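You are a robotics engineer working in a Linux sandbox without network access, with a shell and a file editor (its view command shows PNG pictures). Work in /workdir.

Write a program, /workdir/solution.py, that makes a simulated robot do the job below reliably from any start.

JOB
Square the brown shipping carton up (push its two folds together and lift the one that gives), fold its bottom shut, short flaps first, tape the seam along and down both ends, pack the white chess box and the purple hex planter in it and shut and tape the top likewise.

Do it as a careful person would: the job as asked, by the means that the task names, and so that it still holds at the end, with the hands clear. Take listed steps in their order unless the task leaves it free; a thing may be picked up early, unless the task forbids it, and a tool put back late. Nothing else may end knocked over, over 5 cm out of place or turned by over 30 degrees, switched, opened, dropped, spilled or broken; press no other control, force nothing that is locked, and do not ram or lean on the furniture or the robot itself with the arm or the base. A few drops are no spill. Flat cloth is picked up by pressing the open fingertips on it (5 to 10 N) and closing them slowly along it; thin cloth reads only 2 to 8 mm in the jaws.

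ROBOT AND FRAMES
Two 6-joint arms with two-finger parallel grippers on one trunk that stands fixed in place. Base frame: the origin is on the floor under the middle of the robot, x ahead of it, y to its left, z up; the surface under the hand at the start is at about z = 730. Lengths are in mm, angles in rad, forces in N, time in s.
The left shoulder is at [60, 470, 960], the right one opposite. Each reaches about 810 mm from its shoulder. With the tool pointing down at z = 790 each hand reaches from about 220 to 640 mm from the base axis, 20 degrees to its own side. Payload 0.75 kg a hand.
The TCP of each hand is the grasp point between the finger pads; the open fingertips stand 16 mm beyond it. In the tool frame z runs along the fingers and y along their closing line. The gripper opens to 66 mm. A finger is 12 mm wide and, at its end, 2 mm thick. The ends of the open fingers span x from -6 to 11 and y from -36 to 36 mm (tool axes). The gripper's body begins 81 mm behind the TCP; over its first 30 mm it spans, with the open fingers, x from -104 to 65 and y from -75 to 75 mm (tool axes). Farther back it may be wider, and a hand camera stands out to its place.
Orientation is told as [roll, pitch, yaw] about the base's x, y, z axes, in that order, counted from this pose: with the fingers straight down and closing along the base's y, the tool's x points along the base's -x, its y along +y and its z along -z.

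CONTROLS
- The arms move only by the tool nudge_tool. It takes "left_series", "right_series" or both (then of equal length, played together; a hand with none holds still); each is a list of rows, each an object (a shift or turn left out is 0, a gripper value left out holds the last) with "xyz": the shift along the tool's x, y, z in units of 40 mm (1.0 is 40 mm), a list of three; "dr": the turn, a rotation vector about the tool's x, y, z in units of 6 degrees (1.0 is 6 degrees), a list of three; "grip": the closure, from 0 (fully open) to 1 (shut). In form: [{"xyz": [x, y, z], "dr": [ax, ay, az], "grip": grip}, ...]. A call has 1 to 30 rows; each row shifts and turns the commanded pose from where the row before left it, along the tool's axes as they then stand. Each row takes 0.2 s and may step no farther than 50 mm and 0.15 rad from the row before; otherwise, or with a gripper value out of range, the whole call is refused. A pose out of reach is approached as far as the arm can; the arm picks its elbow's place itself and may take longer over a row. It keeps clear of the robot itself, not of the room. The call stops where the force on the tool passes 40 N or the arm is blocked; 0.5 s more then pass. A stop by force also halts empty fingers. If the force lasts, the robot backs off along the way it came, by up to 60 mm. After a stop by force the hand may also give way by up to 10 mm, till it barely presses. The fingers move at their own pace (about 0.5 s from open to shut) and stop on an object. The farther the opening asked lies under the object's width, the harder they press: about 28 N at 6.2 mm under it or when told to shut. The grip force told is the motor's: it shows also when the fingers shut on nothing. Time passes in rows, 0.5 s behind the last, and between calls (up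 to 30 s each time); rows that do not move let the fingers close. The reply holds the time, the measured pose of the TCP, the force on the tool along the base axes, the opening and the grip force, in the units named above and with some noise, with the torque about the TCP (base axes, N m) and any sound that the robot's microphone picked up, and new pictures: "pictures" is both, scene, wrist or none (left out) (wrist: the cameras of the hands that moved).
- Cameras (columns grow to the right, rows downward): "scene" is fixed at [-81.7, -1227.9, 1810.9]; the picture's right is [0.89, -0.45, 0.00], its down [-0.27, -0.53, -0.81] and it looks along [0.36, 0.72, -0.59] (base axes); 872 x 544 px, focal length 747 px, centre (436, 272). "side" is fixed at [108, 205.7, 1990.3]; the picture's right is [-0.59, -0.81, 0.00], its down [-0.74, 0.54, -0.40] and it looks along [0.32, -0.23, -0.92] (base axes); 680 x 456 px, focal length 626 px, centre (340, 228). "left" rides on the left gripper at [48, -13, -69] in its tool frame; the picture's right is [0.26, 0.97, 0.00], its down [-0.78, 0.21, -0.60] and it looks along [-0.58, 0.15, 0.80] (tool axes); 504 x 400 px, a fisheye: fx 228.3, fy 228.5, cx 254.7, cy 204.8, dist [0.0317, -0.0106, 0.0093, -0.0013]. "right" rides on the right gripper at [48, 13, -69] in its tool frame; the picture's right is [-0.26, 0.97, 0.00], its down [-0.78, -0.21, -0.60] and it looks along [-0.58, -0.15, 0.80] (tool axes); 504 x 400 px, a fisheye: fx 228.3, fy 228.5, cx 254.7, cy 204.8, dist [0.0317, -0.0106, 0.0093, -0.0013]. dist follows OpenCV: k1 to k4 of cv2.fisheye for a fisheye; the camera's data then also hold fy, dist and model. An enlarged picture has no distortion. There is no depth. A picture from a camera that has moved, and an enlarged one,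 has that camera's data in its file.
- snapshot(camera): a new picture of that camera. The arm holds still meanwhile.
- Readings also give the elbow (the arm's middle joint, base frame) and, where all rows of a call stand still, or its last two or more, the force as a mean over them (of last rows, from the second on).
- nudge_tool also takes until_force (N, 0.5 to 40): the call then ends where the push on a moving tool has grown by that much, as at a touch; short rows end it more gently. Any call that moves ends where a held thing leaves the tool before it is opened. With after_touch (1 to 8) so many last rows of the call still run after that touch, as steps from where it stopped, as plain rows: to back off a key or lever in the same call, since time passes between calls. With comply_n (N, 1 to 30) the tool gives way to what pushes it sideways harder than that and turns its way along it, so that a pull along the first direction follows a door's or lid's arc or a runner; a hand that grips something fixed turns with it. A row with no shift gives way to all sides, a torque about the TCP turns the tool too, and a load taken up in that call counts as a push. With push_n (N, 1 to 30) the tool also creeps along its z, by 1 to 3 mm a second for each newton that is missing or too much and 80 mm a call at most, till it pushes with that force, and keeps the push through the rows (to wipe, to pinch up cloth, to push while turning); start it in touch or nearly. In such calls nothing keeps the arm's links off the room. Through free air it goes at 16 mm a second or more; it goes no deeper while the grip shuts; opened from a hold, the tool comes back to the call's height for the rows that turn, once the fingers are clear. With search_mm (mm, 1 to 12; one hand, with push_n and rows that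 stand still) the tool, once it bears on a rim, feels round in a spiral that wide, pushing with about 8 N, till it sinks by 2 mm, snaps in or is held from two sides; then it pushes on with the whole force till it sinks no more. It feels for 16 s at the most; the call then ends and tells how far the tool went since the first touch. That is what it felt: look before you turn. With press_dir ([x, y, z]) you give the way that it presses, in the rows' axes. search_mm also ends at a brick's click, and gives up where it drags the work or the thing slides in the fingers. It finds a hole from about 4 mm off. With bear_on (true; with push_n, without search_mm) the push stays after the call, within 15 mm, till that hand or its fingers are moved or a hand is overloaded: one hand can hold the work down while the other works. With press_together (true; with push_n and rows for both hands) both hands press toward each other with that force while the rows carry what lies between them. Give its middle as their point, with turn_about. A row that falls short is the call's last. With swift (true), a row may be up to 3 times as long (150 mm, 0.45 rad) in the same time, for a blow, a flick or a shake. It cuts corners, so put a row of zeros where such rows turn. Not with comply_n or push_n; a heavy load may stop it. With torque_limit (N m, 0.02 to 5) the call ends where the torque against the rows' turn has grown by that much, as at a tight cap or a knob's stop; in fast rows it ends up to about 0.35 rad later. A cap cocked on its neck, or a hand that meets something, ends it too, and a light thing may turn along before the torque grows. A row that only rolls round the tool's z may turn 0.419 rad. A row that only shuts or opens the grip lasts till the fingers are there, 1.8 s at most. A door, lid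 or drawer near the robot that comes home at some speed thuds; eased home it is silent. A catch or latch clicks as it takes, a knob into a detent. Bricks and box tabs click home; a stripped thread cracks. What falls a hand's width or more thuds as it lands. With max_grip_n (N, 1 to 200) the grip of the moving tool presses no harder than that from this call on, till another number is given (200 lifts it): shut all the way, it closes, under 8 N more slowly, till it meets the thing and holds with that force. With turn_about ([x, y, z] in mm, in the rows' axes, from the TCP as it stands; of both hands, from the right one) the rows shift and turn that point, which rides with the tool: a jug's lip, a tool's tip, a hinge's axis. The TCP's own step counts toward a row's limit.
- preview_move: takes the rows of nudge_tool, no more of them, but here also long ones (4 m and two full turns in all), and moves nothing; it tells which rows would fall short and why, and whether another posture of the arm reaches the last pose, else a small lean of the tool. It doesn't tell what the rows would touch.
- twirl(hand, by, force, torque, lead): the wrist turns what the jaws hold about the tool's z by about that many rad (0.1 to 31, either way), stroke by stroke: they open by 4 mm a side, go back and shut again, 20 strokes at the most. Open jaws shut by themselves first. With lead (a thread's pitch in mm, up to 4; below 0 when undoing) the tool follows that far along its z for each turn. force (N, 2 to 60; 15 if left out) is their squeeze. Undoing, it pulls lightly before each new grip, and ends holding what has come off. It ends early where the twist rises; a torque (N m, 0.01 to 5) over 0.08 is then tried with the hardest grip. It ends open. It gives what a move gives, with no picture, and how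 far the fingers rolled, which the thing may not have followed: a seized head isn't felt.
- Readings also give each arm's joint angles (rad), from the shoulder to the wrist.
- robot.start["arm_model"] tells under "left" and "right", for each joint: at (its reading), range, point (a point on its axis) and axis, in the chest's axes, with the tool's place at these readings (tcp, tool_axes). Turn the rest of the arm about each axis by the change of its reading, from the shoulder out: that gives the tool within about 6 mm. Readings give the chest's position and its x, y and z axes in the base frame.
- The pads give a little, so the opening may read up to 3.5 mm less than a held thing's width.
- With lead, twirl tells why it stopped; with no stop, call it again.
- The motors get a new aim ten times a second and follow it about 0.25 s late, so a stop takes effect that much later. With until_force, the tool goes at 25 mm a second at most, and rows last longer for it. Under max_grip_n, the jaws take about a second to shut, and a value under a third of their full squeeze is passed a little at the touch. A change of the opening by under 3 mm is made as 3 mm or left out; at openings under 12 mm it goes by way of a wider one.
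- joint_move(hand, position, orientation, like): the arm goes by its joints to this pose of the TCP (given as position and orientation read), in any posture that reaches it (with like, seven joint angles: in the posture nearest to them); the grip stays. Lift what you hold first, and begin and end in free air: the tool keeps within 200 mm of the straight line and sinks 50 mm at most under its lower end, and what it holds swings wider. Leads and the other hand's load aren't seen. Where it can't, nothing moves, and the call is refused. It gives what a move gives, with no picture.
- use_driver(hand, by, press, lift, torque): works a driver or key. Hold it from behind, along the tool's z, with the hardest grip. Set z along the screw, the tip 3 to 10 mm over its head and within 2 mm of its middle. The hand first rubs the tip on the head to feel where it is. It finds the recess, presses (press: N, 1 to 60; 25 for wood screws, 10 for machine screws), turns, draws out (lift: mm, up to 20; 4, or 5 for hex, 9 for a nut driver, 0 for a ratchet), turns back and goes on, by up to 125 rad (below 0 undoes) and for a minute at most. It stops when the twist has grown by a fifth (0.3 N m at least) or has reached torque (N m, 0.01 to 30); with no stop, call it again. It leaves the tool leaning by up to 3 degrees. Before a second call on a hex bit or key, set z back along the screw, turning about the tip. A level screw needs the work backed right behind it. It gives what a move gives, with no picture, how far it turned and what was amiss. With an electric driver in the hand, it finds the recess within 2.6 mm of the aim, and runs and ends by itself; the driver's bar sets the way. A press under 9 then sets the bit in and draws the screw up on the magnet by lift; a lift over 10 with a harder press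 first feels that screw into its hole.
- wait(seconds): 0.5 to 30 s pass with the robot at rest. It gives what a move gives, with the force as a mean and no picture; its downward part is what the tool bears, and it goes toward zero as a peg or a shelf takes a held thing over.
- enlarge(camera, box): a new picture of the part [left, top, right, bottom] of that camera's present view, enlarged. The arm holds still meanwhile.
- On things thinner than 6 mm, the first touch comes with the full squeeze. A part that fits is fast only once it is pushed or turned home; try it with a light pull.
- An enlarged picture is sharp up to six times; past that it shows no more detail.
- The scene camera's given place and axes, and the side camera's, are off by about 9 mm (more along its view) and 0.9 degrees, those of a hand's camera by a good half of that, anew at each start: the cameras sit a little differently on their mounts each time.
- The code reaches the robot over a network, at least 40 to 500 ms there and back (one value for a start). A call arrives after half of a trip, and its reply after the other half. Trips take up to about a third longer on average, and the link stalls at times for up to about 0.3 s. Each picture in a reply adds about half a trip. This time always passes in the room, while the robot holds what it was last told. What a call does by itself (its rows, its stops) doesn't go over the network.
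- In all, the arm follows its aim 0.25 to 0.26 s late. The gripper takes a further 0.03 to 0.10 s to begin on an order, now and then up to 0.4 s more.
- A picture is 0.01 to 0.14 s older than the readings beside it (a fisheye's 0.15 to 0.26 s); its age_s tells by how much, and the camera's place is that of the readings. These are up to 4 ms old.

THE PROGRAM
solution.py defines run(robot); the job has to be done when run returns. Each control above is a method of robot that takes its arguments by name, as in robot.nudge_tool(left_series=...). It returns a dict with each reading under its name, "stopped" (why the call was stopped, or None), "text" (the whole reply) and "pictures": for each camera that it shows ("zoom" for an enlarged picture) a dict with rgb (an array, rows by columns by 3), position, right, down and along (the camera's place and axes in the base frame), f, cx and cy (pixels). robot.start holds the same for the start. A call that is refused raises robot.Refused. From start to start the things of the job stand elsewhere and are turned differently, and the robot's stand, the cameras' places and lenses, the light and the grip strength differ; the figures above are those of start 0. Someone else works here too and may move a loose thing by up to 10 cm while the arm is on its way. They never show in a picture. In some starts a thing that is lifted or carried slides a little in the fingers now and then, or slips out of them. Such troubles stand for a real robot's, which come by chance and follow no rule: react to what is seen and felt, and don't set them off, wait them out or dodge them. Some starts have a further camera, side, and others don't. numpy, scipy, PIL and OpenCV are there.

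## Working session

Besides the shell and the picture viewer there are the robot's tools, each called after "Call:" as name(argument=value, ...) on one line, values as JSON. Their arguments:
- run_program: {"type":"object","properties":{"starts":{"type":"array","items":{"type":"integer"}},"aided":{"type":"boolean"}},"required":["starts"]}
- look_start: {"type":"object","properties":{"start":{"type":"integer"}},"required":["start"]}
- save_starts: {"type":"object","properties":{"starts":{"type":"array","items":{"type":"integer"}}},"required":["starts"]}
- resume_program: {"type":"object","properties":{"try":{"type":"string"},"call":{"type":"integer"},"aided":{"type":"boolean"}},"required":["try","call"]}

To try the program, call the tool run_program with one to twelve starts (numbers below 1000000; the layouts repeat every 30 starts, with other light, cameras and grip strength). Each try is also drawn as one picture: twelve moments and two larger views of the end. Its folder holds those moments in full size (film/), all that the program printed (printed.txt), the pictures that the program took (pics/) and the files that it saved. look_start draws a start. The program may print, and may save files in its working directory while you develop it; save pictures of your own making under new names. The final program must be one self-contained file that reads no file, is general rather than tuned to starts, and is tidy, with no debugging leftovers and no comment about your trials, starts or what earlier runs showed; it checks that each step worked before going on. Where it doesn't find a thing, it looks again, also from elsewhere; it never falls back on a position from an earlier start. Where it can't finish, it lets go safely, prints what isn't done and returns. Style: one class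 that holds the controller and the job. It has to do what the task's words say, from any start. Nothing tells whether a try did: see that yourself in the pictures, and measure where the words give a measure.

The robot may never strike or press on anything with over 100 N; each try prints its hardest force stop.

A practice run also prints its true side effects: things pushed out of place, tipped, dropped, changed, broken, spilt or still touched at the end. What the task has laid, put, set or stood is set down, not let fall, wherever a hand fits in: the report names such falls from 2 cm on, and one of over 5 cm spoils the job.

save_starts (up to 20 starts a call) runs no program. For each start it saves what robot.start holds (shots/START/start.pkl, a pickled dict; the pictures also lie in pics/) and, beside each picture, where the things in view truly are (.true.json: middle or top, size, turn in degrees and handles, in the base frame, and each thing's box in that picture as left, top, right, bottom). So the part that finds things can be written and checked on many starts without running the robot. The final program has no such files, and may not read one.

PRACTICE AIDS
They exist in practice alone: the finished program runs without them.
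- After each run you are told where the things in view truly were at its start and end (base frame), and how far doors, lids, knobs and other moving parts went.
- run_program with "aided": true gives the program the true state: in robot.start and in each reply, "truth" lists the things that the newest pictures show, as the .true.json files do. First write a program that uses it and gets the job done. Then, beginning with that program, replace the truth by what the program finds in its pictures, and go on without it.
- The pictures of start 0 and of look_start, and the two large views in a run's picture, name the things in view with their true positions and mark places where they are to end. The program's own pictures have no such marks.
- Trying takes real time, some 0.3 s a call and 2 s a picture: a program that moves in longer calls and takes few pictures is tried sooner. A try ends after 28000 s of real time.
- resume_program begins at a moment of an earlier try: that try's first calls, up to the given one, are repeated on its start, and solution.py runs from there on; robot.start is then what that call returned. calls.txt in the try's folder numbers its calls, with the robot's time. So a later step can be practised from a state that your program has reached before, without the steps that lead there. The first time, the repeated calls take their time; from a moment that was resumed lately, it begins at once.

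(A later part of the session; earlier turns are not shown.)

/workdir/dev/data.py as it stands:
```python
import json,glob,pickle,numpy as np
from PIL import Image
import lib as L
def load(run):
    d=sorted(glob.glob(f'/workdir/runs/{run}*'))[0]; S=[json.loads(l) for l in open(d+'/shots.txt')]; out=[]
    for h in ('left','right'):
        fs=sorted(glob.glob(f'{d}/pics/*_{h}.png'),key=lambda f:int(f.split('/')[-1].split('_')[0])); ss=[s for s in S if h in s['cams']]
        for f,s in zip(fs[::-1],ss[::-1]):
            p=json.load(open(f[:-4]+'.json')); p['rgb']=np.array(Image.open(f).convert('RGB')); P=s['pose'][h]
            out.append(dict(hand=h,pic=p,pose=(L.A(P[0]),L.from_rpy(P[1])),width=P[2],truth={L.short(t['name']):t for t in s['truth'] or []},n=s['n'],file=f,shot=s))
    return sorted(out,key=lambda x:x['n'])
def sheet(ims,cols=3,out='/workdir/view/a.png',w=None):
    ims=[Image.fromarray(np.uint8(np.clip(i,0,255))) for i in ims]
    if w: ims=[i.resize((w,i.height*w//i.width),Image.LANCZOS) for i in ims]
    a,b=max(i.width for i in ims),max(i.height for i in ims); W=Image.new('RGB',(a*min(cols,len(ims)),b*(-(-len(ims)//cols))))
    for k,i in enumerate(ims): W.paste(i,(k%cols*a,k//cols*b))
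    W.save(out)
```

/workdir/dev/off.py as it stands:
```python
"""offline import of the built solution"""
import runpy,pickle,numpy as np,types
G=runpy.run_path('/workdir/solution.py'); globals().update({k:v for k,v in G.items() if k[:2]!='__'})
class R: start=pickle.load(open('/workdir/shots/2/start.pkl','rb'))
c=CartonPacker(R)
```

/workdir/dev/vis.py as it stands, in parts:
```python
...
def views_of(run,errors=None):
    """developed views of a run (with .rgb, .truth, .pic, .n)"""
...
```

```bash
cd /workdir; tools/l
```

```text
# 077_start2
restored folded 0.0
  carton 0.86/384 at(350,-110,852) az-40 w87 (90,91,46,39) err(-1,1,1) 1.0 true w87 B[93 95 45 41] T[0 0 2 -1]
  carton 0.96/287 at(346,-113,852) az-41 w89 (90,90,86,89) err(-3,-1,1) 0.9 true w89 B[96 101 84 91] T[0 0 1 -1]
[231 427.5] ==== held (real 29)
  gun 0.83/48 p(-81,-26,23) tilt50 err(5,8,0) rot(-2,0,-1) lag(5,0,13)
[244 445.4] ==== gun (real 52)
  gun 0.78/32 p(-79,-26,27) tilt33 err(-1,2,-1) rot(0,2,-1) lag(2,-3,-3)
[255 464] -165 rol(-122,-1,-52) err(0,1,1) lag(2,-1,-4) F[ 3.9  1.2 -1.4] g-57 ax(1,-1) w22.0 c(349,-120) B[97 102 84 91] R1
[256 466] -155 rol(-122,-2,-50) err(0,0,3) lag(1,1,1) F[ 3.9  0.4 -0.6] g-55 ax(1,-1) w22.0 c(349,-120) B[97 102 84 91] R1
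[257 467] -146 rol(-122,-1,-39) err(1,0,3) lag(0,0,0) F[ 3.6  0.3 -0.6] g-55 ax(1,-1) w22.0 c(349,-120) B[97 102 84 91] R2
[258 468] -136 rol(-122,-1,-31) err(2,0,5) lag(0,0,-1) F[ 3.6  0.4 -0.8] g-55 ax(1,-1) w22.3 c(349,-120) B[97 102 84 91] R2
[259 469] -127 rol(-122,0,-21) err(2,0,5) lag(-1,-1,-1) F[ 3.5  0.  -0.6] g-55 ax(1,-1) w22.3 c(349,-120) B[97 102 84 91] R2
[260 470] -117 rol(-122,2,-13) err(2,-2,4) lag(-1,0,1) F[ 3.5 -0.2 -0.3] g-55 ax(2,-1) w22.3 c(349,-120) B[97 102 84 91] R3
  gun 0.60/27 p(-81,-27,28) tilt34 err(3,4,1) rot(1,2,-1) lag(2,3,4)
[269 485] -95 rol(-90,-4,11) err(-5,-1,-1) lag(1,4,4) F[ -0.3   3.4 -10.4] g10 ax(-2,1) w22.0 c(349,-120) B[98 103 91 91] R1
[270 486] -84 rol(-80,-4,11) err(-4,1,-2) lag(1,2,5) F[-0.   2.1 -7.4] g10 ax(-2,1) w22.0 c(349,-120) B[99 104 91 91] R2
[271 488] -73 rol(-70,-2,11) err(-6,2,-2) lag(3,-2,5) F[ -0.3   3.6 -10.1] g10 ax(-2,1) w22.0 c(349,-120) B[99 105 91 91] R2
[272 489] -63 rol(-56,-3,11) err(-5,4,-3) lag(-1,-3,6) F[ -0.2   3.  -10.1] g10 ax(-2,1) w22.0 c(349,-120) B[99 105 91 91] R3
[273 490] -52 rol(-46,-4,11) err(-5,7,-3) lag(1,-4,6) F[  0.    3.2 -10.8] g10 ax(-2,1) w22.0 c(349,-120) B[99 105 91 91] R4
[274 492] -41 rol(-33,-7,11) err(-7,9,-2) lag(0,-4,5) F[  0.1   3.6 -12.7] g9 ax(-1,1) w22.0 c(349,-120) B[99 105 91 91] R4
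[275 493] -30 rol(-23,-9,11) err(-7,8,-3) lag(1,-2,6) F[ -0.1   2.8 -10. ] g9 ax(-1,1) w22.0 c(349,-120) B[99 105 91 91] R5
[276 495] -20 rol(-12,-12,11) err(-5,14,-3) lag(-2,-4,6) F[ -0.1   1.8 -10. ] g9 ax(-1,2) w22.0 c(349,-120) B[99 105 91 91] R6
[277 496] -9 rol(-1,-13,12) err(-7,16,-3) lag(0,-6,6) F[-0.1  1.2 -8.3] g9 ax(-2,2) w22.0 c(349,-120) B[100 105 91 91] R6
[278 498] 2 rol(10,-10,12) err(-6,12,-3) lag(-1,-5,6) F[-0.1  0.5 -7.3] g9 ax(1,1) w22.0 c(349,-120) B[100 105 91 91] R7
[278 497.5] ==== half 3 7 (real 127)
[285 513.3] side w89 B[100 105 91 91] T[0 0 1 -0] c(348,-120,851) |l p(335,-11,919) lag(-1,-9,0) w0 |r p(343,-110,1101) lag(-2,-5,6) w22
[286 515] 14 rol(21,-11,12) err(-8,13,-2) lag(2,-5,5) F[ 0.4  0.1 -6.8] g9 ax(1,1) w22.0 c(348,-120) B[100 105 91 91] R0
[287 516] 14 rol(21,-12,12) err(-8,12,-3) lag(1,-3,6) F[ 0.4 -0.6 -5.7] g9 ax(0,1) w22.0 c(348,-120) B[101 105 91 91] R1
[288 517] 25 rol(36,-17,12) err(-7,12,-3) lag(-3,1,6) F[  0.4   2.5 -10.2] g9 ax(0,1) w22.0 c(348,-120) B[101 105 91 91] R1
[289 518] 36 rol(44,-18,12) err(-7,13,-3) lag(-1,2,5) F[ 0.2 -0.9 -4.7] g9 ax(-1,1) w22.0 c(348,-120) B[101 105 91 91] R1
[290 520] 46 rol(53,-17,12) err(-7,12,-3) lag(1,2,5) F[ 0.5 -0.5 -6.2] g8 ax(2,1) w22.0 c(348,-120) B[101 105 91 91] R1
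[291 521] 57 rol(66,-17,12) err(-6,11,-3) lag(-2,2,6) F[ 0.5  0.7 -6.6] g8 ax(2,1) w22.0 c(348,-120) B[101 105 91 91] R1
[292 523] 68 rol(76,-17,11) err(-6,12,-2) lag(-2,0,5) F[ 0.1 -1.9 -3.6] g8 ax(0,1) w22.0 c(349,-120) B[101 105 91 91] R1
[293 524] 78 rol(86,-17,11) err(-7,11,-2) lag(0,0,5) F[ 0.3 -1.8 -2.6] g8 ax(0,1) w22.0 c(349,-119) B[102 104 91 91] R1
[294 526] 89 rol(99,-16,11) err(-7,11,-2) lag(-2,-1,5) F[ 0.5 -0.1 -6.5] g7 ax(1,1) w22.0 c(349,-119) B[102 104 91 91] R1
    heard: snap t=527.0
[295 527] 100 rol(125,-30,-13) err(-11,9,-4) lag(-13,16,32) F[-0.1  0.9 -5.5] g5 ax(0,4) w22.0 c(349,-119) B[104 104 91 91] R1
  gun 0.28/13 p(-78,-26,28) tilt58 err(-15,13,-85) rot(-1,-27,-3) lag(-9,2,23)
    heard: snap t=536.8
[303 540] 117 rol(134,-85,0) err(-32,82,1) lag(21,-5,-8) F[-0.1  0.5 -0.9] g57 ax(24,12) w22.0 c(350,-118) B[103 104 91 91] R0
[304 541] 117 rol(124,-87,1) err(-30,82,0) lag(29,-3,-7) F[-0.8  1.  -1.8] g58 ax(22,12) w22.0 c(350,-118) B[103 104 91 91] R0
[305 542] 117 rol(125,-90,1) err(-31,89,0) lag(29,-5,-8) F[-2.2  0.3 -2.1] g57 ax(23,12) w22.0 c(349,-119) B[103 104 91 91] R0
[306 543] 127 rol(135,-54,-7) err(-52,92,-8) lag(45,4,-1) F[-0.1 -0.  -1. ] g55 ax(35,14) w22.0 c(340,-147) B[103 104 91 91] R0
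[307 544] 136 rol(134,-53,-29) err(-54,90,-7) lag(54,11,10) F[-0.7 -0.  -1.1] g55 ax(35,15) w22.0 c(343,-152) B[103 104 91 91] R0
[308 546] 146 rol(134,-50,-31) err(-56,90,-10) lag(60,11,5) F[-0.7  0.2 -1.2] g55 ax(37,15) w22.0 c(348,-155) B[103 104 91 91] R0
[309 547] 155 rol(134,-49,-36) err(-55,89,-9) lag(60,9,0) F[-1.   0.3 -1.4] g54 ax(37,15) w22.0 c(349,-155) B[103 104 91 91] R0
[310 548] 165 rol(134,-47,-39) err(-55,90,-10) lag(60,7,-6) F[-0.8  0.4 -1.5] g54 ax(36,15) w22.0 c(349,-155) B[103 104 91 91] R0
[310 548.1] ==== whole 1 0 (real 195)
[311 550] cut 48 rol(138,-48,-46) err(-53,91,-15) lag(54,7,5) F[-0.6  0.2 -1.8] g43 ax(33,19) w22.0 c(349,-155) B[102 104 91 91] R0
[312 552] cut 40 rol(138,-46,-43) err(-50,90,-18) lag(54,7,7) F[-0.6  0.3 -1.9] g33 ax(30,22) w22.0 c(352,-157) B[102 104 91 91] R0
[313 553] cut 34 rol(141,-45,-40) err(-47,90,-21) lag(55,8,7) F[-0.9  0.4 -2.6] g28 ax(28,24) w22.0 c(358,-161) B[102 104 91 91] R0
[314 554] cut 28 rol(146,-48,-38) err(-47,92,-25) lag(57,10,8) F[-0.8  0.6 -2.9] g21 ax(25,27) w22.0 c(365,-165) B[102 103 91 91] R0
[315 556] cut 22 rol(148,-45,-37) err(-43,90,-27) lag(59,12,9) F[-0.8  0.7 -3.3] g15 ax(23,28) w22.0 c(372,-169) B[102 103 91 91] R0
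[316 561] off rol(151,-52,98) err(-45,91,-28) lag(37,13,14) F[-0.6 -0.1 -2.5] g15 ax(24,28) w22.0 c(372,-169) B[102 103 91 91] R0
  carton 0.93/327 at(372,-162,852) az-27 w89 (85,90,87,88) err(0,-1,0) 0.8 true w89 B[102 103 91 91]
  carton 0.97/362 at(371,-161,853) az-27 w88 (79,90,86,87) err(-1,0,1) 0.7 true w89 B[102 103 91 91]
[336 605.7] ==== taped (real 244)
[336 605.7] end (real 244)
```

```bash
cd /workdir; tools/build >/dev/null; cat > /tmp/k.py <<'E'
exec(open('dev/vis.py').read())
V=[v for v in views_of('077_start2') if v.hand=='right' and 15<v.width<30]; print([v.n for v in V])
sheet([v.rgb for v in V],2,w=756)
E
python3 /tmp/k.py
```

```text
[32, 38, 50, 85]
```

View /workdir/view/a.png

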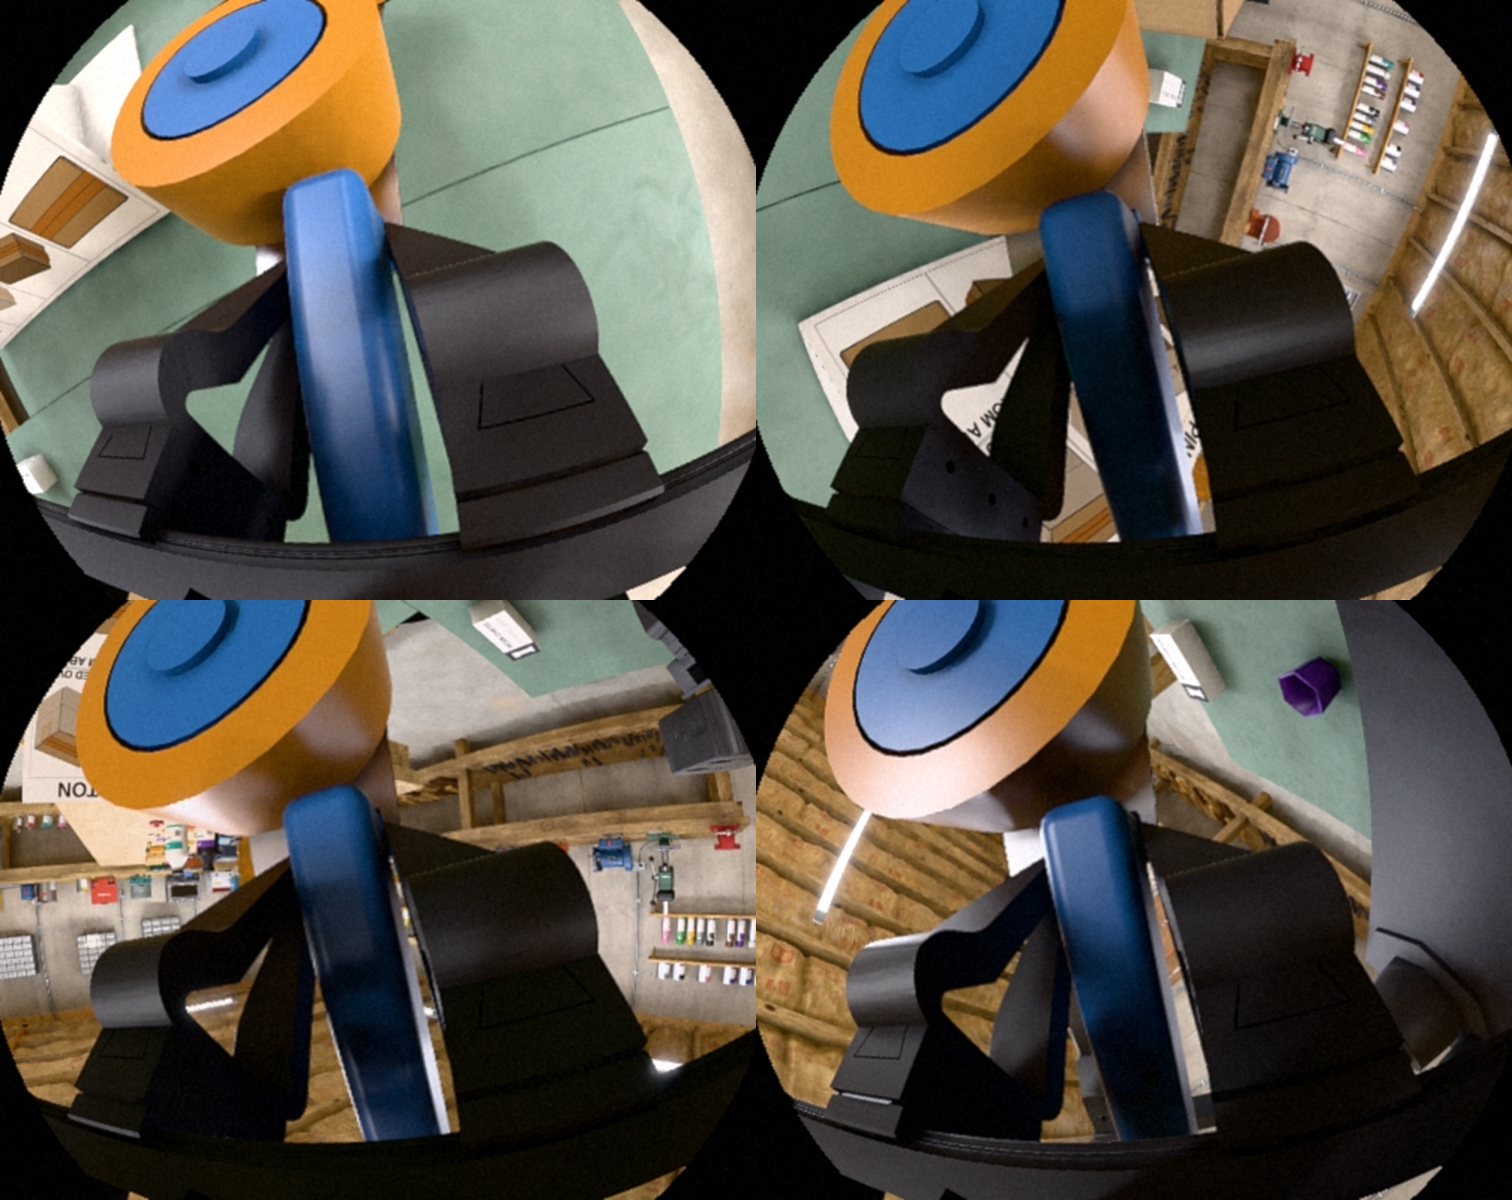

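```bash
cd /workdir && ls && wc -l src/*.py && cat src/70_tape.py && cat tests/t.py
```

```text
dev
pics
runs
shots
solution.py
src
start0
tests
tools
view
  115 src/00_head.py
  320 src/10_arm.py
  220 src/20_see.py
  122 src/25_shapes.py
   95 src/30_survey.py
  105 src/40_carry.py
  182 src/50_flat.py
   74 src/60_flaps.py
  139 src/70_tape.py
    3 src/99_tail.py
 1375 total

    # ------------------------------------------------------------------ the tape

    END = LENGTH / 2 + PLY

    def take_gun(self):
        """Grasps the gun by the front of its handle and lifts it; gives the hand's pose at the table."""
        self.find("tape gun", "right")
        grips = [(3 * abs(skew) + 2 * abs(tilt - 32),
                  Way(vec(-78, -25.6, 27), turn(Z, skew) @ turn(Y, -tilt) @ DOWN @ turn(Z, 180)))
                 for skew in range(-12, 13, 2) for tilt in (24, 28, 32, 36)]
        grip, lifted = self.take("tape gun", "right", grips, lambda place: [(0, [Way(place.p + Z * 110, place.R)])])
        home = self.goal["right"]
        self.in_hand(grip)
        self.move(right=lifted, step=12)
        self.see_gun()
        return home

    def put_gun(self, home):
        """Lays the gun down, nose first, where it was taken from."""
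        self.travel("right", Way(home.p + Z * 110, home.R), 25)
        self.move(right=Way(home.p - Z * 3, home.R), step=8)
        self.note("tape gun", *self.places["tape gun"][:2])
        self.let_go("right")

    def in_hand(self, grip):
        """Notes how the gun lies in the right hand."""
        self.gun = grip
        self.bear("tape gun", "right", grip)
        self.point["right"], self.load["right"] = (self.ROLLER - grip.p) @ grip.R, ((Z * 29 - grip.p) @ grip.R, 1)

    def see_gun(self):
        """Measures how the gun lies in the right hand, where it swivels and slides."""
        view = self.look("right")
        camera = self.mount("right", self.errors["right"][6:])

        def grip(x):
            return Way(self.gun.p + x[:3], spin(np.radians(x[3:])) @ self.gun.R)

        def stage(x):
            p, R = grip(x)[:2]
            return [(camera, self.placed("tape gun", -p @ R, R.T))]

        found = max((self.fit([view], stage, vec(0, 0, 0, 0, swivel, 0), vec(6, 1, 4, 2, 10, 2), (32, 24, 16, 10, 6, 4))
                     for swivel in (0, -12, -24, 12)), key=lambda found: found.count)
        self.in_hand(grip(found.x))
        return found

    def station(self, s, pitch, force=0, gap=0, aside=0):
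        """The right hand's pose with the roller on the seam, s from its middle; past the ends, s runs down the walls.

        Pitch is how far the gun's nose points back along the seam.
        """
        middle, along, across = self.rim()
        down = max(abs(s) - self.END, 0)
        out = along * np.sign(s) if down else Z
        roller = (middle + along * np.clip(s, -self.END, self.END) + across * aside + Z * (self.PLY - down)
                  + out * (self.ROLLER_RADIUS + gap))
        x, y = -Z * cos(pitch) - along * sin(pitch), Z * sin(pitch) - along * cos(pitch)
        R = np.column_stack([x, y, np.cross(x, y)])
        return self.holding(Way(roller - R @ self.ROLLER, R), self.gun)._replace(push=-out * force)

    def hover(self, *stations):
        """Takes the roller through stations (s, pitch, gap) that lie off the card."""
        self.move(right=[self.station(s, pitch, 0, gap) for s, pitch, gap in stations], step=12)

    def approach(self, s, pitch, aside=0):
        """Brings the roller close over a station; gives the force that is felt there without a touch."""
        self.see_gun()
        self.move(right=self.station(s, pitch, 0, 14, aside), step=12)
        self.settle("right")
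        self.move(right=self.station(s, pitch, 0, 9, aside), step=5)
        return self.felt("right")

    def roll(self, start, end, pitch, force, idle, aside=0):
        """Rolls along one face with an even force; tells how often tape was heard coming off the roll."""
        self.sounds = []
        for s in [start] * 3 + [None] + list(np.linspace(start, end, int(abs(end - start) / 12) + 2)[1:]):
            if s is None or (s == start and self.rips()):
                continue
            way = self.station(s, pitch, force, 0, aside)
            if not self.move(right=way, step=5):
                break
            inward, lag = unit(way.push), self.lag("right")
            softness = 1000 * self.STIFFNESS @ (self.leverage("right", self.true_angles("right"), self.point["right"]) @ inward) ** 2
            lack = force - (self.felt("right") - idle) @ inward
            self.trim["right"] = np.clip(self.trim["right"] + 0.6 * (lag + inward * (0.7 * softness * lack - lag @ inward)), -25, 25)
            self.roller(f"{s:.0f}")
        return self.rips()

    def rips(self):
        return sum(sound.count("rip") for sound in self.sounds)

    def hold_flaps(self):
        """Presses both long flaps level, with one open finger on each."""
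        middle, along, across = self.rim()
        above, *pressing = self.choose("left", [
            (0, [self.at_tip(middle + along * 50 + Z * height, R, 0, -Z * force)
                 for height, force in ((75, 0), (48, 0), (36, 8), (24, 14), (12, 20), (4, 26))])
            for R in (frame(-along * sin(37) - Z * cos(37), side * across) for side in (1, -1)) if R[2, 0] < 0])
        self.travel("left", above)
        self.move(left=pressing[0], step=15)
        self.settle("left", 1.5)
        self.move(left=pressing[1:], step=8)
        for wall in (2, 3):
            self.expect(wall, 89)

    def hold_side(self):
        """Presses on the carton beside the seam, out of the gun's way."""
        middle, along, across = self.rim()
        spot, ahead = middle + along * 65 + across * 54 + Z * self.PLY, -0.46 * along - 0.89 * across
        above, near, pressing = self.choose("left", [
            (0, [self.at_tip(spot + Z * height, frame(ahead * sin(58) - Z * cos(58), side * np.cross(Z, ahead)), 1, -Z * force)
                 for height, force in ((60, 0), (18, 0), (0, 20))]) for side in (1, -1)])
        self.move(left=[self.shifted("left", by) for by in (Z * 10, Z * 50 + along * 50)], step=15)
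        self.travel("left", above)
        self.move(left=near, step=15)
        self.settle("left")
        self.move(left=pressing, step=8)

    def tape(self):
        self.travel("right", self.station(-125, -45, 0, 60), 25)
        self.hover((-165, -55, 25))
        a = self.roll(-165, -117, -55, 3, self.approach(-165, -55))
        self.hover((-115, -55, 8), (-109, -45, 22), (-108, -25, 22), (-95, 10, 22))
        idle = self.approach(-95, 10)
        b = self.roll(-95, 2, 10, 10, idle)
        self.mark(f"half {a} {b}")
        self.hold_side()
        self.bs("side")
        c = self.roll(14, 100, 10, 10, idle)
        self.hover((100, 10, 14), (108, 40, 22), (109, 55, 22), (117, 58, 18))
        d = self.roll(117, 165, 58, 3, self.approach(117, 58))
        self.mark(f"whole {c} {d}")
        for pitch in (48, 40, 34, 28, 22):
            self.move(right=self.station(165, pitch, 1.5), step=8)
            self.roller(f"cut {pitch}")
        self.hover((165, 35, 25), (109, 35, 40), (100, 25, 70))
        self.roller("off")
def test(c):
    c.restore('073_start2')
    c.park('right'); c.see_standing('left'); c.hold_flaps(); c.see_standing(); c.mark('held')
    home=c.take_gun(); c.call('snapshot',camera='scene'); c.mark('gun')
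    c.tape(); c.put_gun(home); c.find('tape gun','right')
    c.move(left=c.shifted('left',Z*70)); c.see_standing('left'); c.see_standing(); c.zoom('scene',c.rim()[0],170); c.mark('taped')
```

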